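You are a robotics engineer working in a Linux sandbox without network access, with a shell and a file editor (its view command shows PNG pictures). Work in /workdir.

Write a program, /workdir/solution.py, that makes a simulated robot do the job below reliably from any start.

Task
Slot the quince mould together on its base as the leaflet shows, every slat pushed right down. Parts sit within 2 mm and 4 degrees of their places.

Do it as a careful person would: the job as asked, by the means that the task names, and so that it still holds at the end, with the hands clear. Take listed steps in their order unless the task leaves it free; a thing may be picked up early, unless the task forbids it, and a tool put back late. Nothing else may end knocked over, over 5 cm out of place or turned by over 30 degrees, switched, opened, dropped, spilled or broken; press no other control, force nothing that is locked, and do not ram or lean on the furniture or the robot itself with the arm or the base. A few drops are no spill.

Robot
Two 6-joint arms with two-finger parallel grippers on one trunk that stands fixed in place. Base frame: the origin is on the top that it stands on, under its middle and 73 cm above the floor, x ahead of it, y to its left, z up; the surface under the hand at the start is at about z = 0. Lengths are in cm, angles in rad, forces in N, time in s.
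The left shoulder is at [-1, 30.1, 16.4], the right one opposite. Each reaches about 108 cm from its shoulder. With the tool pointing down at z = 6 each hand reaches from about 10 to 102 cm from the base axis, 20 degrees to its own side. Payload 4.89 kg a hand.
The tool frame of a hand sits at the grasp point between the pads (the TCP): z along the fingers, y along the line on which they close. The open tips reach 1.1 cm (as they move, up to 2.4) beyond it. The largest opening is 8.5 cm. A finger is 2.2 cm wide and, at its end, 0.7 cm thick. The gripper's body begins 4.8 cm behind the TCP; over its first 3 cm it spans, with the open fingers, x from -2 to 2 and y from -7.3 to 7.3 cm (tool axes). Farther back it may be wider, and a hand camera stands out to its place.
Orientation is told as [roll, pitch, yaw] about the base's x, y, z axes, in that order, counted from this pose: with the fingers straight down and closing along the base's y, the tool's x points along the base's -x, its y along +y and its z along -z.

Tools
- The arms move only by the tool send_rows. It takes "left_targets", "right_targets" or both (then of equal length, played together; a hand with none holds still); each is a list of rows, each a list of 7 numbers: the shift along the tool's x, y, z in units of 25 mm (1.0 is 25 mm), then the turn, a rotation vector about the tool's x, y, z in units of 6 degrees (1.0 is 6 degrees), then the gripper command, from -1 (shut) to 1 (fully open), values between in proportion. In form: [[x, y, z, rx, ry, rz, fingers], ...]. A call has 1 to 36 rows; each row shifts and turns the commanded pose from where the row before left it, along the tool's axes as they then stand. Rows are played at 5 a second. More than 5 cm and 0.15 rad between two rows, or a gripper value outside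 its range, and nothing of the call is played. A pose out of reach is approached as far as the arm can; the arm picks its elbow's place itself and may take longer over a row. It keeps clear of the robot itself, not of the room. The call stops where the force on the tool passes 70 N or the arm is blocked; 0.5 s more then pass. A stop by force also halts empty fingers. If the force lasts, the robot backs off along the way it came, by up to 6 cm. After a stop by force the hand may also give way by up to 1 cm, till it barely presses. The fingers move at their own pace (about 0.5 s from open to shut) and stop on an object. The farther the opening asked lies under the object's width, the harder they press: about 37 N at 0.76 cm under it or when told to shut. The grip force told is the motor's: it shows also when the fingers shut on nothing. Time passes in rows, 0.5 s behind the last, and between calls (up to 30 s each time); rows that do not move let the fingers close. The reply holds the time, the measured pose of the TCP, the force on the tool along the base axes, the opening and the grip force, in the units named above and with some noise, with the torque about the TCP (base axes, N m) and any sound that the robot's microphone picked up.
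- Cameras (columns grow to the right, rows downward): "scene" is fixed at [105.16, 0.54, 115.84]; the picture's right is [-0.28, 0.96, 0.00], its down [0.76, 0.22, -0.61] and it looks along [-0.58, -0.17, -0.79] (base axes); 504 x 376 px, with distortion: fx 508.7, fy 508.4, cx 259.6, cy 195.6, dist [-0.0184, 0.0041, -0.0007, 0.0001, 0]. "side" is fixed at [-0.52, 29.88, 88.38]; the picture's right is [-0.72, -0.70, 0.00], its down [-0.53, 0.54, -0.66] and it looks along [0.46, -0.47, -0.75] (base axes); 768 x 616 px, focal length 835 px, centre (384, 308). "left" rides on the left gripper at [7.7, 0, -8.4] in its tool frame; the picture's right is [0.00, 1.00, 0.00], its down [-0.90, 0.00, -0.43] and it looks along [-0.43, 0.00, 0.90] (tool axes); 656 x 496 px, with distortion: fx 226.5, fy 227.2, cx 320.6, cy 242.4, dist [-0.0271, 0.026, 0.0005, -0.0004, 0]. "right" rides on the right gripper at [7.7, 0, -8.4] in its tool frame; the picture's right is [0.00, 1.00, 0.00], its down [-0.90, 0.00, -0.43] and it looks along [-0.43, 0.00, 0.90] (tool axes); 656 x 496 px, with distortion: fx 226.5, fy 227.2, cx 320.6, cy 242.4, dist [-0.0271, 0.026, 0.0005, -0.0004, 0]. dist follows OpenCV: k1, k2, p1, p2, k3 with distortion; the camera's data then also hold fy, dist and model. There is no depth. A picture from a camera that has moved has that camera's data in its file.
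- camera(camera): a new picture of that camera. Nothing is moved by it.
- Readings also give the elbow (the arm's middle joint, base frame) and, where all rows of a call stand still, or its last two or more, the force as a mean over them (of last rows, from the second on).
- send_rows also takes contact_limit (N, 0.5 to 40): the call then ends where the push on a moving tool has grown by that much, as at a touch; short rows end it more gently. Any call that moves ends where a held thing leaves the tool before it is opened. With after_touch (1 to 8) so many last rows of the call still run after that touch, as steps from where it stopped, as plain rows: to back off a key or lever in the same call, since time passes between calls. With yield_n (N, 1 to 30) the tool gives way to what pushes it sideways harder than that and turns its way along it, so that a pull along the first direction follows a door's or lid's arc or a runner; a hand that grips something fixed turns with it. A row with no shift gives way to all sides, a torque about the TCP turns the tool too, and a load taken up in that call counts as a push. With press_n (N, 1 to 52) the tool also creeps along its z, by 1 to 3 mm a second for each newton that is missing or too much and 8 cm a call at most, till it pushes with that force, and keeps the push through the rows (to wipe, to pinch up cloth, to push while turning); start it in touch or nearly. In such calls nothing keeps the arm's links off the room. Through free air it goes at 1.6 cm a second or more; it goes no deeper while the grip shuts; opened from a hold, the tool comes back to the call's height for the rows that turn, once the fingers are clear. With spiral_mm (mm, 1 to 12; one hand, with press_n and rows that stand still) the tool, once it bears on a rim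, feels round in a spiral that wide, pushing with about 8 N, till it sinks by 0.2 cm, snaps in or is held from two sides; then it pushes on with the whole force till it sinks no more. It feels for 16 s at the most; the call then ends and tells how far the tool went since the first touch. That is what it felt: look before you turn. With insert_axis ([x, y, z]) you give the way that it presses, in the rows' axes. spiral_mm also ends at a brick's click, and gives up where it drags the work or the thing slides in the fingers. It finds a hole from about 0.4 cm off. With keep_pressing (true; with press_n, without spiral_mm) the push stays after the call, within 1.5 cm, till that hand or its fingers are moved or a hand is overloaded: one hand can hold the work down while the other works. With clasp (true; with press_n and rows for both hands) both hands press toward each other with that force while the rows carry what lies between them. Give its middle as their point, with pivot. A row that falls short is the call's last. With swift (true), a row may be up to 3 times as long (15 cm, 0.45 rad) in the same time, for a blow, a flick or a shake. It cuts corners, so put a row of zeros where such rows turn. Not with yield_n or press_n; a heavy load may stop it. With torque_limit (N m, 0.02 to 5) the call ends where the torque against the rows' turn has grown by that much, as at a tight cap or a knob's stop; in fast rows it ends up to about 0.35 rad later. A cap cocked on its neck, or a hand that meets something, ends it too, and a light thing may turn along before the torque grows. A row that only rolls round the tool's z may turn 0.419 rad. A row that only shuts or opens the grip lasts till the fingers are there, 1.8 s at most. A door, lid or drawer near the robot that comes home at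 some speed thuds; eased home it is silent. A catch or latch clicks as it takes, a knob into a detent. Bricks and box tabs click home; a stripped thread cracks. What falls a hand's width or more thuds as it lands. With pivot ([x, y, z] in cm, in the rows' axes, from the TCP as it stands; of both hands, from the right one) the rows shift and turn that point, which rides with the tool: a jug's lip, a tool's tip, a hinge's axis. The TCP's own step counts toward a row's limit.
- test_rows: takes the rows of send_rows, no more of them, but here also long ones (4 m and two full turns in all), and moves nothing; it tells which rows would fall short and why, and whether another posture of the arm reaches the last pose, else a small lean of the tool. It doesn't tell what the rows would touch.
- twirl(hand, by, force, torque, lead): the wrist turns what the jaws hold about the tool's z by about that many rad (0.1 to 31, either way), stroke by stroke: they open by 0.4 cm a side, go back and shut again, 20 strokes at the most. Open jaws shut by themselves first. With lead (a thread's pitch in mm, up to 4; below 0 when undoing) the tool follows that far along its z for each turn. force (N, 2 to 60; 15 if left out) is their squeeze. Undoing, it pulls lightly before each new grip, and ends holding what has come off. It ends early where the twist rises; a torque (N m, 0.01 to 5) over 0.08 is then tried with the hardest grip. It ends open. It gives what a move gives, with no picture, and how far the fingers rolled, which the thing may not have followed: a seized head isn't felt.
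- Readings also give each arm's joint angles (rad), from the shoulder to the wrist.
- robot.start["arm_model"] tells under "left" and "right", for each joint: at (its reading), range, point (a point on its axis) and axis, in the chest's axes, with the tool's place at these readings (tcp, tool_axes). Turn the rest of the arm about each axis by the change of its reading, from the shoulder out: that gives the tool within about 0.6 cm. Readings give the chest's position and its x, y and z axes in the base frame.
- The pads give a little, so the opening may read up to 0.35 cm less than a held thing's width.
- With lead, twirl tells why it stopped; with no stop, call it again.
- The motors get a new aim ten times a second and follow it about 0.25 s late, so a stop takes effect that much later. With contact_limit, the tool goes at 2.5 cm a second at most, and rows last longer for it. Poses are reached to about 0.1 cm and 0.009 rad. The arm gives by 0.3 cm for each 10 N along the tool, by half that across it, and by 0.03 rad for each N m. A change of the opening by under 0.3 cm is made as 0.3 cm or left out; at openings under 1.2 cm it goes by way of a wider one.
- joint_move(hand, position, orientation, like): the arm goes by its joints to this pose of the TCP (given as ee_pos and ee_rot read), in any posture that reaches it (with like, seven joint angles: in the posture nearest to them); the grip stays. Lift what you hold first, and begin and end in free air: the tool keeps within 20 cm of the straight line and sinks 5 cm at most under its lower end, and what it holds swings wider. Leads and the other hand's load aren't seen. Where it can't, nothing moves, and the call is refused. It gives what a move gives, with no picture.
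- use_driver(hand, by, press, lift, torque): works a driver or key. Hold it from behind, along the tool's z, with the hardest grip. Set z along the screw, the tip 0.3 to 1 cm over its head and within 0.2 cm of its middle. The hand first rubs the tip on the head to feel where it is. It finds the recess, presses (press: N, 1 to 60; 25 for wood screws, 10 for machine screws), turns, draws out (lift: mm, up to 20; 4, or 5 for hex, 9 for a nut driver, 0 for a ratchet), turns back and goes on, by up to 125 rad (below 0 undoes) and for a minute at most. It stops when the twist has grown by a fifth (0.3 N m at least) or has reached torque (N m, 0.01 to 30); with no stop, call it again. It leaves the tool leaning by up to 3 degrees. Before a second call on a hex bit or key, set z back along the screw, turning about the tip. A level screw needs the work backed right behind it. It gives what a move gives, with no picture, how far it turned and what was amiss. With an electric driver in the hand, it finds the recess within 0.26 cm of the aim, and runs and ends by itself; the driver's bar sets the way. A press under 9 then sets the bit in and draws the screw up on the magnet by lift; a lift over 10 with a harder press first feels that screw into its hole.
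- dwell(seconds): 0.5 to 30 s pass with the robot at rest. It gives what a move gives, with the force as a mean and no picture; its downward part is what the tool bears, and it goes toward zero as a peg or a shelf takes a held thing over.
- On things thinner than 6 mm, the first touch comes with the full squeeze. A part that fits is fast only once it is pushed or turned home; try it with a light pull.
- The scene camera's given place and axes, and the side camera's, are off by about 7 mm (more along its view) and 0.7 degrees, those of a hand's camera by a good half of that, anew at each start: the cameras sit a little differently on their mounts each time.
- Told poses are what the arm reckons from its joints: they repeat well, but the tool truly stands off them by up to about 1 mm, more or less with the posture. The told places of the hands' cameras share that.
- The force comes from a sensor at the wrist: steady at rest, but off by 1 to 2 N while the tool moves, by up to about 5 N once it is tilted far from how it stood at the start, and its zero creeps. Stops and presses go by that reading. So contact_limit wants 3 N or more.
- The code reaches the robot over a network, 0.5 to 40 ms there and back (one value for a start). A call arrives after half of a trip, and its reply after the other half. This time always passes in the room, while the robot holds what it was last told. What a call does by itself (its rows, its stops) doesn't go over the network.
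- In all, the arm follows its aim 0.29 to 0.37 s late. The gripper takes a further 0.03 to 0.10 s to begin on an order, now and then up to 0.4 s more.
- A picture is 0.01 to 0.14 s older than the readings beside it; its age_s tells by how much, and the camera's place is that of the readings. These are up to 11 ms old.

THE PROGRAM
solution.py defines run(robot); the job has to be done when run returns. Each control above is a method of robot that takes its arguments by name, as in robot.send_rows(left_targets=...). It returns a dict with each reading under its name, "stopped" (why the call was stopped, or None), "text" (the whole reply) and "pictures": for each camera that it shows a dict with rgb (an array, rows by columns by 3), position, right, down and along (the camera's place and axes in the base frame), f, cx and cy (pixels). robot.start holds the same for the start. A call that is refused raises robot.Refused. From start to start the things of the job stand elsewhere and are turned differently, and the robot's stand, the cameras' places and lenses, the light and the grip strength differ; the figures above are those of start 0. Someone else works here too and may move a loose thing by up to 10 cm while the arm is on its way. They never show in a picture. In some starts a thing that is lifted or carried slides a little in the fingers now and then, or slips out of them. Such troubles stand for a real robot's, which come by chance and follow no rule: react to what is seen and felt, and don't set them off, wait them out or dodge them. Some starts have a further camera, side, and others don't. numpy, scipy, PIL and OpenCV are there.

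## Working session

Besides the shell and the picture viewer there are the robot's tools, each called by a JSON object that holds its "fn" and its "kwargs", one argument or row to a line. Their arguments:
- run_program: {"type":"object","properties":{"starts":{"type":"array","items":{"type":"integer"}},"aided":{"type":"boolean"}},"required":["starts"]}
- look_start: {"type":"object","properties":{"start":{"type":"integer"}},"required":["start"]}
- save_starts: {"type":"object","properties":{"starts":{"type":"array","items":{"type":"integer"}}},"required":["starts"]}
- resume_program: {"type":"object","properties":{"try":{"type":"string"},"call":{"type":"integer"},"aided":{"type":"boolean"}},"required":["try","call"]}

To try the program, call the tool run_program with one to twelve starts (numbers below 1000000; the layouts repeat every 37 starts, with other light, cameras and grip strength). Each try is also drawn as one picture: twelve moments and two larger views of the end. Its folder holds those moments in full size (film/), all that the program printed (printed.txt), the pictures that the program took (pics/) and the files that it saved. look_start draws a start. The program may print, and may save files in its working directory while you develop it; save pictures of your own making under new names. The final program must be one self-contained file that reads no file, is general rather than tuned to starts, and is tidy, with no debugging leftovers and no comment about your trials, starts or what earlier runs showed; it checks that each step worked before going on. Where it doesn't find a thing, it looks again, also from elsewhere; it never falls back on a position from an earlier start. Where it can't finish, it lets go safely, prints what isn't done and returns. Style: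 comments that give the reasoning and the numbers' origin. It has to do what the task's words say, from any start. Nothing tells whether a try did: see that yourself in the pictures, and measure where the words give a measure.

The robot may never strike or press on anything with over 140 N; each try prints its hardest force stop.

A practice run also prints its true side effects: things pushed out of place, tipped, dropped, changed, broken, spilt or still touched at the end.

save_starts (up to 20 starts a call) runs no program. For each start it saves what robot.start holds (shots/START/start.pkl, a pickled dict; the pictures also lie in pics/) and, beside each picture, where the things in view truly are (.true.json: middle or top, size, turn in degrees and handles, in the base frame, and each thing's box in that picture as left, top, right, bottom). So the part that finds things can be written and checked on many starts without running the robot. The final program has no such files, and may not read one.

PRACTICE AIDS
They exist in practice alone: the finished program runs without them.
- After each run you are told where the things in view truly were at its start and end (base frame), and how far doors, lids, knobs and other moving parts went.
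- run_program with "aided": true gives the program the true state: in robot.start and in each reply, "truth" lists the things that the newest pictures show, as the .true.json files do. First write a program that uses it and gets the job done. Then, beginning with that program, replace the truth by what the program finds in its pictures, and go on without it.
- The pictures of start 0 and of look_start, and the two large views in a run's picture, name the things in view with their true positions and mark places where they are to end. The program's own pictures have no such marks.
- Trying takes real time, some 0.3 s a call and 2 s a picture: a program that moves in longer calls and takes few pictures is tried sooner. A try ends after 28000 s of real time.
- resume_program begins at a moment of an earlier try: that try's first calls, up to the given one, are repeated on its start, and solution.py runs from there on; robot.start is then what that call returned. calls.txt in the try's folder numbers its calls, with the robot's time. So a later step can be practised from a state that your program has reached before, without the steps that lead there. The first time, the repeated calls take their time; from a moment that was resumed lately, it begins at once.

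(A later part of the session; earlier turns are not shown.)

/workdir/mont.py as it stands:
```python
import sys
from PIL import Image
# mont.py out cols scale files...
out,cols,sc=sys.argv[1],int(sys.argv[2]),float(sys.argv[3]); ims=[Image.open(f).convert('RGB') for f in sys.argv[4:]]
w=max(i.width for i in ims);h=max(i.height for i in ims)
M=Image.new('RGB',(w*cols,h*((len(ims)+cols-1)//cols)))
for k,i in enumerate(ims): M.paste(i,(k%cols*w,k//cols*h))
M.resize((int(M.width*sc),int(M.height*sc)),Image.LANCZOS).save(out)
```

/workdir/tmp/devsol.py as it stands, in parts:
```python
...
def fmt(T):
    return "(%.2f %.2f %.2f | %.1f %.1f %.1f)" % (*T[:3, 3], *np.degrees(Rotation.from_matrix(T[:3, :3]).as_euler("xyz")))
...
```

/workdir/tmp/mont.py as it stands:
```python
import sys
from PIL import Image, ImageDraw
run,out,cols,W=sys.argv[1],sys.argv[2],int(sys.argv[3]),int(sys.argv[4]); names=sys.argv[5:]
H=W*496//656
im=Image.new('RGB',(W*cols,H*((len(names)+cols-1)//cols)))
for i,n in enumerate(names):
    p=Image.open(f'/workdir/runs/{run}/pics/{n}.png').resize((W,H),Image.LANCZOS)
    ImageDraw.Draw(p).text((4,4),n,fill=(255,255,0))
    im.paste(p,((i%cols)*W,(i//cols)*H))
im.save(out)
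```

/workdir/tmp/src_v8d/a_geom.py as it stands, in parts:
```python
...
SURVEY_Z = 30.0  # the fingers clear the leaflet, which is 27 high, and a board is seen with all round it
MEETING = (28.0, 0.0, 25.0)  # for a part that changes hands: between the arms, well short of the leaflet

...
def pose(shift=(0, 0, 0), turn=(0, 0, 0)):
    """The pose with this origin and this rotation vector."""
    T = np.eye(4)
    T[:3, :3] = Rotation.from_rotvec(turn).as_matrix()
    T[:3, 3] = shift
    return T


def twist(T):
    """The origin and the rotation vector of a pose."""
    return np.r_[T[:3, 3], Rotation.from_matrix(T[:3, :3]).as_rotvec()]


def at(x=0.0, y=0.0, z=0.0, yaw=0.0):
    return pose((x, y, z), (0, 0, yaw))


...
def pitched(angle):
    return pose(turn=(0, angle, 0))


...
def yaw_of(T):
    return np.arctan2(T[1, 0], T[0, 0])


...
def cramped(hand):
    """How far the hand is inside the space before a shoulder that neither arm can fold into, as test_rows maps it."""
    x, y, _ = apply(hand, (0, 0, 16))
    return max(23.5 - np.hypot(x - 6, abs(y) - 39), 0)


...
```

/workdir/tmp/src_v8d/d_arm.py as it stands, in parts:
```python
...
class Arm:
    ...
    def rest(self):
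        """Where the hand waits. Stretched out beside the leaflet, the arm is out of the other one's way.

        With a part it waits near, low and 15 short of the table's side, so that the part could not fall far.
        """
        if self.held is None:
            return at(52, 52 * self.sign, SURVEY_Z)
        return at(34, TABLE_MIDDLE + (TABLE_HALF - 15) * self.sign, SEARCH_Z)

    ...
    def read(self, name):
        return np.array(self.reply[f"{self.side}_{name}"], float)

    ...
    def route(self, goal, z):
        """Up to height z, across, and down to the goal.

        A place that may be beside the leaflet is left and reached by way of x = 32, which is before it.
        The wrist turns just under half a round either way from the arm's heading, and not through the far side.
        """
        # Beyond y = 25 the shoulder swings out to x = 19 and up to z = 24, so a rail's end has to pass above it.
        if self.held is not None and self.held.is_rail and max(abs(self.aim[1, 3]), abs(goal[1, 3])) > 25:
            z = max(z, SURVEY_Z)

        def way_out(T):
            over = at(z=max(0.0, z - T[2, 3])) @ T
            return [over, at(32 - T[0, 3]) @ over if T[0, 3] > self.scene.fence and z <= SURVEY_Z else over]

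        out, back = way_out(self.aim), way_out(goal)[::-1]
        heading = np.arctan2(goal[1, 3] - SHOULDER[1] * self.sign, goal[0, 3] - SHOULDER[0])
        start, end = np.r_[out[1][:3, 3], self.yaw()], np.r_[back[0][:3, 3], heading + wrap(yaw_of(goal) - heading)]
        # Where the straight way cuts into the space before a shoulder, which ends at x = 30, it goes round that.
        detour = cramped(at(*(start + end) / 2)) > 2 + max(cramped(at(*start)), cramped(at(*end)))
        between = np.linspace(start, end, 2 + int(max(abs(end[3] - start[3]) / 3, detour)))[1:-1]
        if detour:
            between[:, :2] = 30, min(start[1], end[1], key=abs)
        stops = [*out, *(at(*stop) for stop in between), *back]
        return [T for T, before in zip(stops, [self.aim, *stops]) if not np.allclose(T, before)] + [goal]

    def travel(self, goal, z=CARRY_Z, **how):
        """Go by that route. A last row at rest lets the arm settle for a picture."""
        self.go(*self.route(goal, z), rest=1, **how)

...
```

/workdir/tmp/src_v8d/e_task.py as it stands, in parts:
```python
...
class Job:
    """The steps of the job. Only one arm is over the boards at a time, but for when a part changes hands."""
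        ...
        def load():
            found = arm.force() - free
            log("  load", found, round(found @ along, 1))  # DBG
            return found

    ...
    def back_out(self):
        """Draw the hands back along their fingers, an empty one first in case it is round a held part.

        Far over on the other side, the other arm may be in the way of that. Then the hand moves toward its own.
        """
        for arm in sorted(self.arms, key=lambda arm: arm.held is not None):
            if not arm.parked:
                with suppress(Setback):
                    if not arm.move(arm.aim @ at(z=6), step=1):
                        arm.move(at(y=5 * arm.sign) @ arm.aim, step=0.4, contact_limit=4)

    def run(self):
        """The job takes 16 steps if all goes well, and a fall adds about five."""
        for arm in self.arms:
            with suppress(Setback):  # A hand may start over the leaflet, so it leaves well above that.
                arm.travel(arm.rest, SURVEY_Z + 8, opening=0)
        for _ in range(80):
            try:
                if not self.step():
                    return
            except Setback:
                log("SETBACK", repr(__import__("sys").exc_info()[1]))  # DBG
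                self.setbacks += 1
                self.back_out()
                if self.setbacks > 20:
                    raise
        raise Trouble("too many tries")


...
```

{"fn": "run_program", "kwargs": {
  "starts": [84]
}}

```text
start 84: the program ran to its end; ended at 58 s after 971 calls; force stops 0; side effects: none; picture: runs/051_start84/film.png
truly, at the start (base frame, cm): mould base middle [22.9, -11.6, 1.3], turned -91.0 degrees; side rail middle [22.6, 21.2, 3.4], turned 0.0 degrees; middle rail middle [22.6, 16.4, 3.4], turned 0.0 degrees; side rail middle [22.6, 11.6, 3.4], turned 0.0 degrees; end slat middle [24.0, -29.8, 3.1], turned 0.0 degrees; thin slat middle [24.0, -34.6, 3.1], turned 0.0 degrees; thin slat middle [24.0, -39.4, 3.1], turned 0.0 degrees; end slat middle [24.0, -44.2, 3.1], turned 0.0 degrees; mould leaflet middle [46.1, -13.7, 13.3], turned -91.0 degrees; rail holder middle [22.6, 16.4, 0.9], turned -90.0 degrees; spinner lid middle [95.0, 3.2, 15.7], turned to -0.0 degrees (shut 0.0, open 100.0)
truly, at the end (base frame, cm): mould base middle [22.9, -11.6, 1.3], turned -91.0 degrees; side rail middle [22.6, 21.2, 3.4], turned 0.0 degrees; middle rail middle [22.6, 16.4, 3.4], turned 0.0 degrees; side rail middle [22.6, 11.6, 3.4], turned 0.0 degrees; end slat middle [24.0, -29.8, 3.1], turned 0.0 degrees; thin slat middle [24.0, -34.6, 3.1], turned 0.0 degrees; thin slat middle [24.0, -39.4, 3.1], turned 0.0 degrees; end slat middle [24.0, -44.2, 3.1], turned 0.0 degrees; mould leaflet middle [46.1, -13.7, 13.3], turned -91.0 degrees; rail holder middle [22.6, 16.4, 0.9], turned -90.0 degrees; slat holder middle [24.0, -37.0, 0.9], turned -90.0 degrees
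truly, parts that move: spinner lid turns from 0 (shut) to 100 (open) degrees: -0 at the start, -0 to -0 on the way, -0 at the end
{'at': [0.01, 0.25, 0.0, 1.47, 1.73, 1.57, 0.01], 'point': [[6.0, -42.0, 0.0], [5.91, -28.2, 0.0], [5.91, -28.2, 0.0], [16.71, -41.23, 41.13], [55.42, -40.97, 34.98], [55.34, -28.27, 34.98], [65.34, -28.21, 24.98]], 'axis': [[0.0, 0.0, 1.0], [-0.01, 1.0, 0.0], [0.0, 0.0, 0.0], [-0.01, 1.0, 0.0], [0.01, -1.0, 0.0], [-1.0, -0.01, 0.0], [-0.0, 0.0, -1.0]], 'tcp': [65.34, -28.2, 10.77]}
(52, -52, 30) [-0.504 -0.093  0.     1.778  1.688  1.569 -0.504] [  2.91 -39.52  58.71] [[15.3, 14.6, 6.3, 6.3], [-12.5, -21.2, -39.4], [6.3, 6.3, 6.3, 6.3], [-16.2, -21.2, -39.4], [-15.6, -20.0, -39.4]]
(52, -44, 30) [-0.339 -0.119  0.     1.803  1.686  1.569 -0.339] [  1.52 -39.69  58.59] [[15.6, 14.9, 6.3, 6.3], [-13.8, -23.1, -39.4], [6.3, 6.3, 6.3, 6.3], [-16.9, -22.5, -39.4], [-16.2, -20.0, -39.4]]
(52, -37, 38) [-0.187 -0.117  0.     1.595  1.482  1.571 -0.185] [  1.29 -40.38  58.6 ] [[14.6, 13.6, 6.3, 6.3], [-16.9, -39.4, -39.4], [6.3, 6.3, 6.3, 6.3], [-18.8, -39.4, -39.4], [-18.1, -21.2, -39.4]]
(66, -50, 34) [-0.358  0.23   0.     1.332  1.562  1.569 -0.356] [ 15.3  -44.7   57.79] [[16.0, 14.9, 6.3, 6.3], [-12.5, -21.2, -39.4], [6.3, 6.3, 6.3, 6.3], [-16.2, -21.2, -39.4], [-15.6, -20.0, -39.4]]
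(66, -42, 38) [-0.225  0.222  0.     1.237  1.463  1.571 -0.225] [ 15.3  -43.41  57.89] [[15.3, 14.9, 6.3, 6.3], [-13.8, -23.1, -39.4], [6.3, 6.3, 6.3, 6.3], [-16.9, -23.1, -39.4], [-16.2, -20.0, -39.4]]
(40, -48, 30) [-0.574 -0.422  0.     2.018  1.599  1.569 -0.574] [ -8.22 -31.9   55.19] [[16.0, 14.9, 10.1, 11.2], [-12.5, -21.2, -39.4], [6.3, 6.3, 10.1, 11.2], [-16.2, -21.2, -39.4], [-15.6, -20.0, -39.4]]
(45, -60, 30) [-0.75  -0.195  0.     1.868  1.674  1.569 -0.75 ] [  0.42 -35.9   58.11] [[6.3, 6.3, 6.3, 6.3], [-13.8, -17.5, -39.4], [6.3, 6.3, 6.3, 6.3], [-16.9, -20.6, -39.4], [-16.2, -20.0, -24.4]]
(34, -62, 30) [-1.023 -0.426  0.     2.019  1.595  1.567 -1.023] [ -2.6  -26.61  55.09] [[6.3, 6.3, 20.1, 21.1], [-15.6, -16.9, -26.9], [6.3, 6.3, 20.1, 21.1], [-18.1, -20.6, -26.9], [-17.5, -19.4, -24.4]]
```

```bash
cd /workdir && python3 - <<'E'
import glob,pickle,numpy as np
P=[pickle.load(open(f,'rb')) for f in glob.glob('shots/*/start.pkl')]
for s in ('left','right'):
    a=np.array([p[s+'_ee_pos'] for p in P]); print(s,len(a),a.min(0),a.max(0))
p='src/d_arm.py'; s=open(p).read()
old='''        """Where the hand waits. Stretched out beside the leaflet, the arm is out of the other one's way.

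        With a part it waits near, low and 15 short of the table's side, so that the part could not fall far.
        """
        if self.held is None:
            return at(52, 52 * self.sign, SURVEY_Z)
'''
new='''        """Where the hand waits. With the arm straight ahead, its shoulder juts out least toward the boards.

        With a part it waits near, low and 15 short of the table's side, so that the part could not fall far.
        """
        if self.held is None:
            return at(52, 34 * self.sign, PARK_Z)
'''
assert old in s; s=s.replace(old,new)
old=s[s.index("        # Where the straight way cuts into the space before a shoulder"):s.index("        return [T for T, before in zip(stops")]
new='''        # Where the straight way cuts into the space before a shoulder, which ends at x = 30, it goes round that.
        # An empty hand may go about as far in as the way's ends are, but a held part would brush the shoulder.
        allowed = 2 + max(cramped(at(*start)), cramped(at(*end))) if self.held is None else 0
        detour = cramped(at(*(start + end) / 2)) > allowed
        between = np.linspace(start, end, 2 + int(max(abs(end[3] - start[3]) / 3, detour)))[1:-1]
        if detour:
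            between[:, :2] = 30, min(start[1], end[1], key=abs)
        attitude = at(yaw=-start[3]) @ pose(turn=twist(self.aim)[3:])
        stops = [*out, *(at(*stop) @ attitude for stop in between), *back]
'''
s=s.replace(old,new)
s=s.replace("if T[0, 3] > self.scene.fence and z <= SURVEY_Z else over","if T[0, 3] > self.scene.fence and z < PARK_Z else over")
open(p,'w').write(s)
p='src/a_geom.py'; s=open(p).read()
old='''MEETING = (28.0'''
s=s.replace(old,'''PARK_Z = 38.0  # well above the leaflet, over which a hand may start or wait
'''+old); open(p,'w').write(s)
p='src/e_task.py'; s=open(p).read()
old='''            with suppress(Setback):  # A hand may start over the leaflet, so it leaves well above that.
                arm.travel(arm.rest, SURVEY_Z + 8, opening=0)
'''
new='''            with suppress(Setback):
                arm.travel(arm.rest, PARK_Z, opening=0)
'''
assert old in s; open(p,'w').write(s.replace(old,new))
E
sh tmp/mk.sh; awk 'length>120{print FILENAME": "FNR}' tmp/cand.py; sed -n '/    def route/,/    def travel/p' tmp/cand.py; python3 - <<'E'
import sys; sys.path.insert(0,'/workdir/tmp')
import pickle, numpy as np, glob
from devsol import *
st=pickle.load(open(sorted(glob.glob('/workdir/shots/*/start.pkl'))[0],'rb'))
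class R: start=st
j=Job(R()); a=j.right; j.scene.fence=33
a.yaw=lambda: yaw_of(a.aim)
def t(s,g,z):
    a.aim=s; print([fmt(T) for T in a.route(g,z)])
t(at(11,-17,17),a.rest,17); t(a.rest,at(14,-18,17,.7),17); t(a.rest,at(26.4,-39,9),14.5); t(a.rest,at(26.4,-44,9)@pitched(.3),14.5); t(at(26.4,-44,9)@pitched(.3),a.rest,17)
a.held=j.scene.slats[0]
t(at(26.4,-44,8)@pitched(.3),at(25,-21,14.5)@pitched(.3),14.5); t(a.rest,at(20.5,-18,14.5,-.66),14.5); t(at(35,-44,8),at(33,-9,14.5),14.5)
E
```

```text
left 37 [38.41 -7.4  24.45] [64.31  8.62 35.45]
right 37 [ 30.54 -78.18  24.48] [ 65.33 -28.21  34.33]
    def route(self, goal, z):
        """Up to height z, across, and down to the goal.

        A place that may be beside the leaflet is left and reached by way of x = 32, which is before it.
        The wrist turns just under half a round either way from the arm's heading, and not through the far side.
        """
        # Beyond y = 25 the shoulder swings out to x = 19 and up to z = 24, so a rail's end has to pass above it.
        if self.held is not None and self.held.is_rail and max(abs(self.aim[1, 3]), abs(goal[1, 3])) > 25:
            z = max(z, SURVEY_Z)

        def way_out(T):
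            over = at(z=max(0.0, z - T[2, 3])) @ T
            return [over, at(32 - T[0, 3]) @ over if T[0, 3] > self.scene.fence and z < PARK_Z else over]

        out, back = way_out(self.aim), way_out(goal)[::-1]
        heading = np.arctan2(goal[1, 3] - SHOULDER[1] * self.sign, goal[0, 3] - SHOULDER[0])
        start, end = np.r_[out[1][:3, 3], self.yaw()], np.r_[back[0][:3, 3], heading + wrap(yaw_of(goal) - heading)]
        # Where the straight way cuts into the space before a shoulder, which ends at x = 30, it goes round that.
        # An empty hand may go about as far in as the way's ends are, but a held part would brush the shoulder.
        allowed = 2 + max(cramped(at(*start)), cramped(at(*end))) if self.held is None else 0
        detour = cramped(at(*(start + end) / 2)) > allowed
        between = np.linspace(start, end, 2 + int(max(abs(end[3] - start[3]) / 3, detour)))[1:-1]
        if detour:
            between[:, :2] = 30, min(start[1], end[1], key=abs)
        attitude = at(yaw=-start[3]) @ pose(turn=twist(self.aim)[3:])
        stops = [*out, *(at(*stop) @ attitude for stop in between), *back]
        return [T for T, before in zip(stops, [self.aim, *stops]) if not np.allclose(T, before)] + [goal]

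    def travel(self, goal, z=CARRY_Z, **how):
['(30.00 -17.00 27.50 | 0.0 0.0 0.0)', '(32.00 -34.00 38.00 | 0.0 0.0 0.0)', '(52.00 -34.00 38.00 | 0.0 0.0 0.0)', '(52.00 -34.00 38.00 | 0.0 0.0 0.0)']
['(32.00 -34.00 38.00 | 0.0 0.0 0.0)', '(14.00 -18.00 17.00 | 0.0 0.0 40.1)', '(14.00 -18.00 17.00 | 0.0 0.0 40.1)']
['(32.00 -34.00 38.00 | 0.0 0.0 0.0)', '(26.40 -39.00 14.50 | 0.0 0.0 0.0)', '(26.40 -39.00 9.00 | 0.0 0.0 0.0)']
['(32.00 -34.00 38.00 | 0.0 0.0 0.0)', '(26.40 -44.00 14.50 | 0.0 17.2 0.0)', '(26.40 -44.00 9.00 | 0.0 17.2 0.0)']
['(26.40 -44.00 17.00 | 0.0 17.2 0.0)', '(32.00 -34.00 38.00 | 0.0 0.0 0.0)', '(52.00 -34.00 38.00 | 0.0 0.0 0.0)', '(52.00 -34.00 38.00 | 0.0 0.0 0.0)']
['(26.40 -44.00 14.50 | 0.0 17.2 0.0)', '(30.00 -21.00 14.50 | 0.0 17.2 -0.0)', '(25.00 -21.00 14.50 | 0.0 17.2 0.0)', '(25.00 -21.00 14.50 | 0.0 17.2 0.0)']
['(32.00 -52.00 17.00 | 0.0 0.0 0.0)', '(30.00 -18.00 15.75 | 0.0 0.0 -18.9)', '(20.50 -18.00 14.50 | 0.0 0.0 -37.8)', '(20.50 -18.00 14.50 | 0.0 0.0 -37.8)']
['(35.00 -44.00 14.50 | 0.0 0.0 0.0)', '(32.00 -44.00 14.50 | 0.0 0.0 0.0)', '(33.00 -9.00 14.50 | 0.0 0.0 0.0)', '(33.00 -9.00 14.50 | 0.0 0.0 0.0)']
```

```bash
cd /workdir && sed -i 's/allowed = 2 + max(cramped/allowed = 1 + max(cramped/' src/d_arm.py && python3 build.py drop "{rng.choice([0,1,2]), rng.choice([3,4]), rng.choice([5,6])}" "c" "(4,11)" && tail -3 solution.py
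```

```text
DROPS = lambda rng: {rng.choice([0,1,2]), rng.choice([3,4]), rng.choice([5,6])}
SEED = 'c'
ROWS = (4,11)
```

{"fn": "run_program", "kwargs": {
  "starts": [84,47,82,92,86,105]
}}

```text
start 84: the program ran to its end; ended at 446 s after 260 calls; force stops 0; side effects: none; picture: runs/052_start84/film.png
truly, at the start (base frame, cm): mould base middle [22.9, -11.6, 1.3], turned -91.0 degrees; side rail middle [22.6, 21.2, 3.4], turned 0.0 degrees; middle rail middle [22.6, 16.4, 3.4], turned 0.0 degrees; side rail middle [22.6, 11.6, 3.4], turned 0.0 degrees; end slat middle [24.0, -29.8, 3.1], turned 0.0 degrees; thin slat middle [24.0, -34.6, 3.1], turned 0.0 degrees; thin slat middle [24.0, -39.4, 3.1], turned 0.0 degrees; end slat middle [24.0, -44.2, 3.1], turned 0.0 degrees; mould leaflet middle [46.1, -13.7, 13.3], turned -91.0 degrees; rail holder middle [22.6, 16.4, 0.9], turned -90.0 degrees; spinner lid middle [95.0, 3.2, 15.7], turned to -0.0 degrees (shut 0.0, open 100.0)
truly, at the end (base frame, cm): mould base middle [22.9, -11.7, 1.3], turned -91.0 degrees; side rail middle [28.4, -11.8, 4.5], turned 89.0 degrees; middle rail middle [22.8, -11.7, 4.5], turned 89.0 degrees; side rail middle [17.2, -11.6, 4.5], turned 89.0 degrees; end slat middle [24.0, -29.8, 3.1], turned 0.0 degrees; thin slat middle [22.8, -8.6, 4.9], turned -1.0 degrees; thin slat middle [33.8, -7.0, 0.3], turned -90.0 degrees; end slat middle [24.0, -44.2, 3.1], turned 0.0 degrees; mould leaflet middle [46.1, -13.7, 13.3], turned -91.0 degrees
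truly, parts that move: spinner lid turns from 0 (shut) to 100 (open) degrees: -0 at the start, -0 to -0 on the way, -0 at the end
Not done: the second thin slat lies where no hand can get at it. Not in place: second thin slat, first end slat, second end slat.

start 47: the program ran to its end; ended at 943 s after 539 calls; force stops 0; side effects: none; picture: runs/052_start47/film.png
truly, at the start (base frame, cm): mould base middle [22.9, -11.6, 1.3], turned -91.0 degrees; side rail middle [22.6, 21.2, 3.4], turned 0.0 degrees; middle rail middle [22.6, 16.4, 3.4], turned 0.0 degrees; side rail middle [22.6, 11.6, 3.4], turned 0.0 degrees; end slat middle [24.0, -29.8, 3.1], turned 0.0 degrees; thin slat middle [24.0, -34.6, 3.1], turned 0.0 degrees; thin slat middle [24.0, -39.4, 3.1], turned 0.0 degrees; end slat middle [24.0, -44.2, 3.1], turned 0.0 degrees; mould leaflet middle [46.1, -13.7, 13.3], turned -91.0 degrees; spinner lid middle [95.0, 3.2, 15.7], turned to -0.0 degrees (shut 0.0, open 100.0)
truly, at the end (base frame, cm): mould base middle [22.9, -11.5, 1.3], turned -91.0 degrees; side rail middle [28.5, -11.6, 4.5], turned 89.0 degrees; middle rail middle [22.9, -11.5, 4.5], turned 89.0 degrees; side rail middle [17.3, -11.4, 4.5], turned 89.0 degrees; end slat middle [23.1, -2.1, 4.9], turned -1.0 degrees; thin slat middle [22.9, -8.4, 4.9], turned 179.0 degrees; thin slat middle [22.8, -14.6, 4.9], turned -1.0 degrees; end slat middle [22.7, -20.8, 4.9], turned 179.0 degrees; mould leaflet middle [46.1, -13.7, 13.3], turned -91.0 degrees
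truly, parts that move: spinner lid turns from 0 (shut) to 100 (open) degrees: -0 at the start, -0 to -0 on the way, -0 at the end

start 82: the program ran to its end; ended at 717 s after 408 calls; force stops 0; side effects: none; picture: runs/052_start82/film.png
truly, at the start (base frame, cm): mould base middle [24.2, -9.1, 1.3], turned -127.0 degrees; side rail middle [27.3, 21.1, 3.4], turned 1.0 degrees; middle rail middle [27.3, 16.3, 3.4], turned 1.0 degrees; side rail middle [27.4, 11.5, 3.4], turned 1.0 degrees; end slat middle [27.6, -29.1, 3.1], turned -2.0 degrees; thin slat middle [27.5, -33.9, 3.1], turned -2.0 degrees; thin slat middle [27.3, -38.7, 3.1], turned -2.0 degrees; end slat middle [27.2, -43.5, 3.1], turned -2.0 degrees; mould leaflet middle [51.4, -9.9, 13.3], turned -91.0 degrees; slat holder middle [27.4, -36.3, 0.9], turned -92.0 degrees; rail holder middle [27.3, 16.3, 0.9], turned -89.0 degrees
truly, at the end (base frame, cm): mould base middle [24.2, -9.1, 1.3], turned -128.0 degrees; side rail middle [19.7, -5.8, 4.5], turned 53.0 degrees; middle rail middle [23.8, -8.9, 4.5], turned 52.0 degrees; side rail middle [28.6, -12.5, 4.5], turned 52.0 degrees; end slat middle [27.6, -29.1, 3.1], turned -2.0 degrees; thin slat middle [29.6, 35.9, 2.3], turned 180.0 degrees; thin slat middle [27.3, -38.7, 3.1], turned -2.0 degrees; end slat middle [27.2, -43.5, 3.1], turned -2.0 degrees; mould leaflet middle [51.4, -9.9, 13.3], turned -91.0 degrees; slat holder middle [27.4, -36.3, 0.9], turned -92.0 degrees
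Not done: the first thin slat met nothing below it. Not in place: first thin slat, second thin slat, first end slat, second end slat.

start 92: the program ran to its end; ended at 854 s after 478 calls; force stops 0; side effects: none; picture: runs/052_start92/film.png
truly, at the start (base frame, cm): mould base middle [27.8, -12.0, 1.3], turned -95.0 degrees; side rail middle [27.6, 21.2, 3.4], turned 0.0 degrees; middle rail middle [27.6, 16.4, 3.4], turned 0.0 degrees; side rail middle [27.6, 11.6, 3.4], turned 0.0 degrees; end slat middle [29.0, -29.8, 3.1], turned 0.0 degrees; thin slat middle [29.0, -34.6, 3.1], turned 0.0 degrees; thin slat middle [29.0, -39.4, 3.1], turned 0.0 degrees; end slat middle [29.0, -44.2, 3.1], turned 0.0 degrees; mould leaflet middle [50.5, -10.0, 13.3], turned -90.0 degrees
truly, at the end (base frame, cm): mould base middle [27.8, -12.0, 1.3], turned -95.0 degrees; side rail middle [22.2, -11.6, 4.5], turned 85.0 degrees; middle rail middle [27.8, -12.1, 4.5], turned 85.0 degrees; side rail middle [33.4, -12.6, 4.5], turned 85.0 degrees; end slat middle [27.0, -21.4, 4.9], turned -5.0 degrees; thin slat middle [27.5, -15.2, 4.9], turned -5.0 degrees; thin slat middle [28.0, -9.0, 4.9], turned -5.0 degrees; end slat middle [28.7, -2.8, 4.9], turned -5.0 degrees; mould leaflet middle [50.5, -10.0, 13.3], turned -90.0 degrees; slat holder middle [29.0, -37.0, 0.9], turned -90.0 degrees

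start 86: the program ran to its end; ended at 728 s after 429 calls; force stops 0; side effects: none; picture: runs/052_start86/film.png
truly, at the start (base frame, cm): mould base middle [34.9, -8.6, 1.3], turned 53.0 degrees; side rail middle [37.6, 21.2, 3.4], turned 0.0 degrees; middle rail middle [37.6, 16.4, 3.4], turned 0.0 degrees; side rail middle [37.6, 11.6, 3.4], turned 0.0 degrees; end slat middle [38.6, -28.6, 3.1], turned -2.0 degrees; thin slat middle [38.4, -33.4, 3.1], turned -2.0 degrees; thin slat middle [38.2, -38.2, 3.1], turned -2.0 degrees; end slat middle [38.0, -43.0, 3.1], turned -2.0 degrees; mould leaflet middle [60.5, -10.0, 13.3], turned -90.0 degrees; slat holder middle [38.3, -35.8, 0.9], turned -92.0 degrees; rail holder middle [37.6, 16.4, 0.9], turned -90.0 degrees
truly, at the end (base frame, cm): mould base middle [34.9, -8.6, 1.3], turned 53.0 degrees; side rail middle [30.4, -5.3, 4.5], turned 53.0 degrees; middle rail middle [34.9, -8.7, 4.5], turned 53.0 degrees; side rail middle [39.3, -12.0, 4.5], turned 53.0 degrees; end slat middle [29.3, -16.1, 4.9], turned -37.0 degrees; thin slat middle [33.0, -11.2, 4.9], turned -37.0 degrees; thin slat middle [36.7, -6.2, 4.9], turned -37.0 degrees; end slat middle [40.5, -1.2, 4.9], turned -37.0 degrees; mould leaflet middle [60.5, -10.0, 13.3], turned -90.0 degrees; slat holder middle [38.3, -35.7, 0.9], turned -92.0 degrees; rail holder middle [37.6, 16.4, 0.9], turned -90.0 degrees

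start 105: the program ran to its end; ended at 1319 s after 679 calls; force stops 0; side effects: none; picture: runs/052_start105/film.png
truly, at the start (base frame, cm): mould base middle [32.7, -9.7, 1.3], turned -103.0 degrees; side rail middle [32.6, 21.2, 3.4], turned 0.0 degrees; middle rail middle [32.6, 16.4, 3.4], turned 0.0 degrees; side rail middle [32.6, 11.6, 3.4], turned 0.0 degrees; end slat middle [32.2, -29.2, 3.1], turned 1.0 degrees; thin slat middle [32.4, -34.0, 3.1], turned 1.0 degrees; thin slat middle [32.5, -38.8, 3.1], turned 1.0 degrees; end slat middle [32.6, -43.6, 3.1], turned 1.0 degrees; mould leaflet middle [55.8, -8.1, 13.3], turned -91.0 degrees; slat holder middle [32.4, -36.4, 0.9], turned -89.0 degrees; rail holder middle [32.6, 16.4, 0.9], turned -90.0 degrees
truly, at the end (base frame, cm): mould base middle [32.7, -9.7, 1.3], turned -103.0 degrees; side rail middle [27.2, -8.5, 4.5], turned 77.0 degrees; middle rail middle [32.7, -9.8, 4.5], turned 77.0 degrees; side rail middle [38.1, -11.1, 4.5], turned 77.0 degrees; end slat middle [30.5, -18.9, 4.9], turned -13.0 degrees; thin slat middle [31.9, -12.8, 4.9], turned -13.0 degrees; thin slat middle [33.4, -6.8, 4.9], turned -13.0 degrees; end slat middle [34.8, -0.8, 4.9], turned -13.0 degrees; mould leaflet middle [55.9, -8.1, 13.3], turned -91.0 degrees; slat holder middle [32.5, -36.6, 0.9], turned -88.0 degrees
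```

```bash
cd /workdir; grep -H leant runs/052_*/log.txt | head; grep -H "out of reach" runs/052_*/log.txt | cut -c1-200| head; for s in 84 82; do echo == $s; grep -E "^(FOUND|SLIDE|PICK|DELIB|MEET|  sliding|SETBACK|STOP|FEEL|SEATED|STRAIGHTEN|  felt|  down| grasp)" runs/052_start$s/log.txt | uniq | cut -c1-170 | tail -$([ $s = 84 ] && echo 8 || echo 100) | head -64; done
```

```text
runs/052_start82/log.txt:NOTE 395.1 the right upper arm leant on something, up to 14 N 
runs/052_start92/log.txt:NOTE 388.7 right hand out of reach, approached as far as the arm can row 7 (row 7: the arm would meet the other arm; short by 0.6 cm and 0.0 rad)
runs/052_start92/log.txt:NOTE 389.6 right hand out of reach, approached as far as the arm can row 1 (row 1: the arm would meet the other arm; short by 0.9 cm and 0.0 rad)
== 84
 grasp 56 (-2.40 0.01 0.12 | 0.0 -8.8 0.3) 0.82 w 0.59
  down -0.04
 grasp 60 (-2.43 0.01 0.06 | 0.0 -8.5 0.2) 0.78 w 0.59
DELIBERATE DROP at row 11 of 14
STOP 364.2 deliberate
SETBACK Setback('the second thin slat slipped out of the fingers')
FOUND second thin slat [61, 62, 63, 64, 65, 66] (33.76 -7.16 0.35 | -78.8 -0.1 -90.3) 0.097
FOUND second thin slat [67, 68, 69, 70] (33.81 -7.07 0.30 | 90.0 -0.0 89.7) 0.191
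== 82
 grasp 14 (-0.03 0.03 0.72 | 0.1 0.1 0.2) 0.61 w 0.61
DELIBERATE DROP at row 11 of 11
STOP 73.3 deliberate
SETBACK Setback('the middle rail slipped out of the fingers')
FOUND middle rail [15, 16, 17, 18, 19, 20] (24.34 -8.89 4.80 | -0.2 1.9 -127.6) 0.05
PICK right roll 0 (0.00 0.00 -0.67 | 0.0 0.0 0.0) at (24.30 -8.95 6.74 | 0.2 -1.9 52.4) 2.4 -0.81
 grasp 22 (0.01 0.01 0.62 | 0.0 -0.2 -0.0) 0.54 w 0.61
FEEL middle rail 23 was (0.01 0.01 0.62 | 0.0 -0.2 -0.0) level (0.01 0.01 0.75 | 0.0 0.1 -0.0) [0.1 0.9 0.8]
  felt (-0.16 0.02 0.77 | 0.0 0.1 -0.0) 0.64 [(-0.16, 0.64), (0.01, 0.43), (-1.24, 0.41), (-0.96, 0.38)]
 grasp 24 (-0.16 0.01 0.76 | 0.0 0.0 -0.0) 0.62 w 0.61
 grasp 25 (-0.16 0.02 0.76 | 0.0 0.0 0.0) 0.66 w 0.61
 grasp 26 (-0.16 0.02 0.77 | 0.0 0.0 -0.0) 0.68 w 0.61
  down 0.05
SEATED? middle rail [27] [0.002 0.005 0.022] 0.8 149
 grasp 30 (-0.04 0.01 0.73 | 0.2 0.1 -0.0) 0.72 w 0.99
 grasp 31 (-0.04 0.01 0.73 | 0.2 -0.0 -0.0) 0.57 w 0.99
 grasp 32 (-0.04 0.03 0.73 | 0.2 0.0 0.0) 0.66 w 0.99
  down 0.02
SEATED? first side rail [33] [0.016 0.048 0.035] 0.77 174
 grasp 36 (-0.00 0.03 0.79 | 0.1 -0.0 0.0) 0.66 w 0.99
 grasp 37 (0.01 0.03 0.80 | 0.1 -0.1 0.0) 0.53 w 0.99
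 grasp 38 (0.01 0.04 0.80 | 0.1 -0.1 0.0) 0.69 w 0.99
 grasp 39 (0.01 0.04 0.79 | 0.1 -0.1 0.0) 0.71 w 0.99
  down 0.02
SEATED? second side rail [40] [0.023 0.011 0.022] 0.84 207
 grasp 43 (-2.37 0.01 0.46 | 0.3 -0.3 0.2) 0.79 w 0.61
DELIBERATE DROP at row 5 of 11
STOP 259.4 deliberate
SETBACK Setback('the first thin slat slipped out of the fingers')
FOUND first thin slat [44, 45, 46, 47, 48, 49] (25.78 -30.58 4.06 | 0.8 -0.1 174.7) 0.09
SLIDE right False (34.97 -32.24 5.20 | 0.0 0.0 -5.3) [-6.173  0.576  0.   ] 7.1
  sliding True [ 0.3 -0.3 -0.2]
  sliding True [ 0.6  0.1 -0.2]
  sliding True [ 0.7 -0.3 -0.2]
  sliding True [ 0.7  0.2 -0.3]
  sliding True [ 0.7 -0.3 -0.2]
FOUND first thin slat [51, 52, 53, 54, 55, 56] (20.29 -29.93 4.04 | -0.4 -0.2 173.1) 0.06
PICK left roll 0 (1.68 0.00 -0.57 | 0.0 -17.2 0.0) at (18.62 -29.74 5.72 | -0.5 -17.4 173.3) 2.4 4.44
SEATED? middle rail [58, 59, 60, 61, 62, 63] [0.013 0.018 0.031] 0.86 871
SEATED? first side rail [58, 59, 60, 61, 62, 63] [0.008 0.034 0.012] 0.86 991
SEATED? second side rail [58, 59, 60, 61, 62, 63] [0.004 0.028 0.019] 0.84 1058
 grasp 64 (-1.46 0.04 1.06 | 0.0 17.2 0.1) 0.23 w 0.61
SETBACK Setback('the first thin slat met nothing below it')
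 grasp 65 (-1.46 0.07 1.06 | 0.0 17.2 0.2) 0.15 w 0.61
FEEL first thin slat 66 was (-1.46 0.07 1.06 | 0.0 17.2 0.2) level (-1.08 0.07 2.25 | 0.1 17.4 0.2) [ 0.3 -0.8  1.3]
  felt (1.32 0.02 1.50 | 0.1 17.5 0.2) 0.16 [(1.32, 0.16), (-3.69, 0.12), (-3.4, 0.12), (-3.95, 0.13)]
 grasp 67 (1.35 0.04 1.50 | 0.1 17.5 0.3) 0.21 w 0.61
 grasp 68 (1.29 0.07 1.51 | 0.2 17.4 0.6) 0.35 w 0.61
 grasp 69 (1.28 0.08 1.51 | 0.2 17.4 0.6) 0.29 w 0.61
 grasp 70 (1.28 0.07 1.51 | 0.2 17.4 0.6) 0.33 w 0.61
  down 4.85
SETBACK Setback('the first thin slat did not enter the notches')
SEATED? middle rail [71, 72, 73, 74, 75, 76] [0.01  1.008 0.105] 0.81 850
SEATED? first side rail [71, 72, 73, 74, 75, 76] [0.012 1.085 0.045] 0.79 1017
SEATED? second side rail [71, 72, 73, 74, 75, 76] [0.004 0.036 0.009] 0.87 1044
SEATED? middle rail [71, 72, 73, 74, 75, 76] [0.01  1.008 0.105] 0.81 850
STRAIGHTEN middle rail 0.61 [0.2 0.9 0.1]
SEATED? middle rail [78] [0.017 0.006 0.013] 0.76 150
SEATED? first side rail [71, 72, 73, 74, 75, 76] [0.012 1.085 0.045] 0.79 1017
STRAIGHTEN first side rail 0.99 [-0.7  0.2  0.9]
SEATED? first side rail [80] [0.014 0.056 0.005] 0.77 197
 grasp 81 (1.28 0.03 1.50 | 0.1 17.4 0.4) 0.01 w 0.61
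FEEL first thin slat 82 was (1.28 0.03 1.50 | 0.1 17.4 0.4) level (0.36 0.04 -1.44 | 0.3 17.4 0.4) [-0.1 -0.8  1.2]
  felt (-1.12 0.00 -0.97 | 0.3 17.4 0.4) 0.27 [(-1.12, 0.27), (-0.55, 0.17), (-0.84, 0.14), (-1.87, 0.13)]
```

```bash
cd /workdir && grep -n -B8 -A4 leant runs/052_start82/log.txt | cut -c1-170; awk '$2>385 && $2<440' runs/052_start82/calls.txt | tr '\n' ';'; echo; grep -n -B6 -A6 "NOTE 388.7" runs/052_start92/log.txt | cut -c1-170; ls runs/052_start82/pics | grep png | sed -n 56,68p | tr '\n' ' '; python3 tmp/mont.py 052_start82 tmp/a.png 3 440 $(ls runs/052_start82/pics | grep png | sed 's/.png//' | sort -n | sed -n '57p;58p;65p;66p;67p;68p')
```

```text
174- spot 51 base (24.12 -9.17 2.58 | -0.1 0.2 52.5) 0.79 1442
175- spot 51 rail holder (27.29 16.21 1.75 | -0.3 0.1 0.6) 0.72 553
176- spot 51 rail holder (27.29 16.21 1.75 | -0.3 0.1 0.6) 0.72 550
177- spot 51 slat holder (27.28 -36.45 1.75 | -0.0 0.3 -1.9) 0.81 3045
178- spot 51 slat holder (27.28 -36.45 1.75 | -0.0 0.3 -1.9) 0.81 3047
179-FOUND first thin slat [51, 52, 53, 54, 55, 56] (20.29 -29.93 4.04 | -0.4 -0.2 173.1) 0.06
180-  no reach right (18.62 -29.74 5.72 | -0.5 -17.4 173.3) (row 6: the arm would meet the robot's body; short by 0.5 cm and 0.157
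181-PICK left roll 0 (1.68 0.00 -0.57 | 0.0 -17.2 0.0) at (18.62 -29.74 5.72 | -0.5 -17.4 173.3) 2.4 4.44
182:NOTE 395.1 the right upper arm leant on something, up to 14 N 
183- spot 58 base (24.13 -9.23 2.57 | -0.1 0.0 52.5) 0.99 2670
184-SEATED? middle rail [58, 59, 60, 61, 62, 63] [0.013 0.018 0.031] 0.86 871
185-SEATED? first side rail [58, 59, 60, 61, 62, 63] [0.008 0.034 0.012] 0.86 991
186-SEATED? second side rail [58, 59, 60, 61, 62, 63] [0.004 0.028 0.019] 0.84 1058
213 386.0 s send_rows;214 388.4 s send_rows;215 395.1 s send_rows;216 395.1 s test_rows;217 398.6 s send_rows;218 398.7 s camera;219 398.8 s test_rows;220 402.1 s send_rows;221 402.1 s camera;222 402.2 s test_rows;223 404.5 s send_rows;224 404.6 s camera;225 404.6 s test_rows;226 408.2 s send_rows;227 408.2 s camera;228 408.3 s test_rows;229 410.6 s send_rows;230 410.6 s camera;231 410.7 s test_rows;232 414.0 s send_rows;233 414.1 s camera;234 421.5 s send_rows;235 421.5 s test_rows;236 425.1 s send_rows;237 425.1 s camera;238 427.2 s send_rows;239 431.7 s send_rows;240 433.6 s send_rows;241 433.6 s test_rows;242 435.6 s send_rows;243 435.6 s camera;244 437.6 s send_rows;
131- spot 50 slat holder (29.15 -37.03 1.80 | 0.0 0.0 0.0) 0.0 0
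132- spot 50 slat holder (29.15 -37.03 1.80 | 0.0 0.0 0.0) 0.0 0
133- spot 50 slat holder (29.15 -37.03 1.80 | 0.0 0.0 0.0) 0.0 0
134- spot 50 slat holder (29.15 -37.03 1.80 | 0.0 0.0 0.0) 0.0 0
135-FOUND second side rail [50, 51, 52, 53, 54, 55] (27.34 29.31 0.50 | 90.0 0.0 179.6) 0.18
136-PICK right roll 1 (7.30 -1.61 -2.60 | 90.0 0.0 0.0) at (34.64 29.26 2.11 | 0.0 -0.0 -0.4) 7.0 1.01
137:NOTE 388.7 right hand out of reach, approached as far as the arm can row 7 (row 7: the arm would meet the other arm; short by 0.6 cm and 0.0 rad)
138-SETBACK Setback('the right arm was held up')
139-NOTE 389.6 right hand out of reach, approached as far as the arm can row 1 (row 1: the arm would meet the other arm; short by 0.9 cm and 0.0 rad)
140-MEET right (34.64 -3.24 26.14 | 45.0 0.0 -17.2) taker roll 0 (0.00 0.00 -0.66 | 0.0 0.0 0.0) (28.41 1.31 26.37 | -45.0 0.0 -17.2)
141- spot 59 base (27.91 -11.96 2.60 | -0.2 0.1 84.9) 0.94 3568
142-SEATED? middle rail [59, 60, 61, 62, 63, 64] [0.009 0.033 0.044] 0.78 775
143-SEATED? first side rail [59, 60, 61, 62, 63, 64] [0.009 0.031 0.001] 0.88 1101
220_right.png 223_right.png 226_right.png 229_right.png 233_right.png 236_right.png 242_left.png 250_right.png 253_right.png 256_right.png 259_right.png 263_right.png 266_right.png 
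```

View /workdir/tmp/a.png

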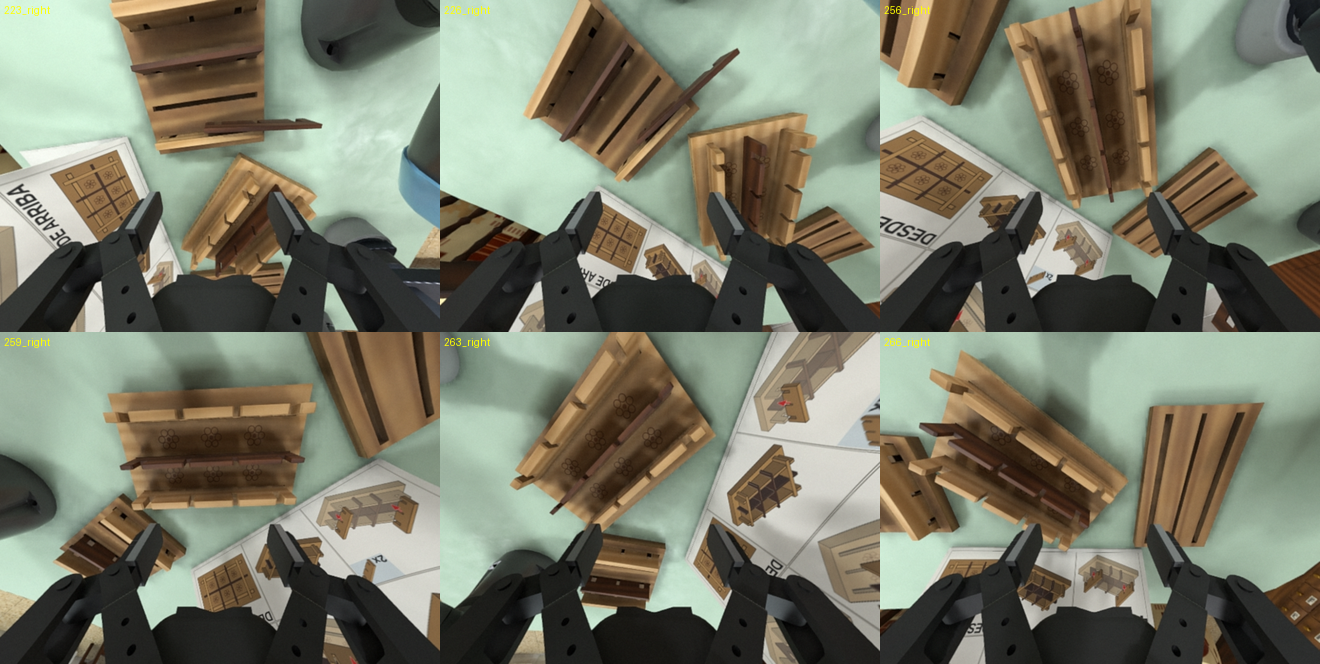

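```bash
cd /workdir; ls; ls src; wc -l src/*; md5sum solution.py tmp/final_v7.py; cat build.py
```

```text
build.py
dbg.py
lib0.py
mont.py
pics
res.py
runs
shots
solution.py
src
start0
tmp
vis0.py
a_geom.py
b_scene.py
c_find.py
d_arm.py
e_task.py
z_debug.py
   548 src/a_geom.py
   224 src/b_scene.py
   293 src/c_find.py
   163 src/d_arm.py
   648 src/e_task.py
    77 src/z_debug.py
  1953 total
c7bf81d22c8754c3cfcd08834484952d  solution.py
0fa62b6bae4ad667f240c9c4d23e6fc4  tmp/final_v7.py
import sys,glob,re
final=len(sys.argv)>1 and sys.argv[1]=='final'
s=''.join(open(f).read() for f in sorted(glob.glob('/workdir/src/[a-z]_*.py')) if not(final and 'z_debug' in f))
if final: s=''.join(l for l in s.splitlines(True) if not l.rstrip().endswith('# DBG'))
else: open('/workdir/tmp/devsol.py','w').write(s)
if len(sys.argv)>1 and sys.argv[1]=='drop': s+='\nDROPS = lambda rng: %s\nSEED = %r\n'%(sys.argv[2],sys.argv[3] if len(sys.argv)>3 else '')
if len(sys.argv)>4 and sys.argv[1]=='drop': s+='ROWS = %s\n'%sys.argv[4]
if len(sys.argv)>1 and sys.argv[1]=='move': s+='\nMOVES = lambda rng: %s\nSEED = %r\n'%(sys.argv[2],sys.argv[3] if len(sys.argv)>3 else '')
compile(s,'solution.py','exec'); open('/workdir/solution.py','w').write(s)
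```

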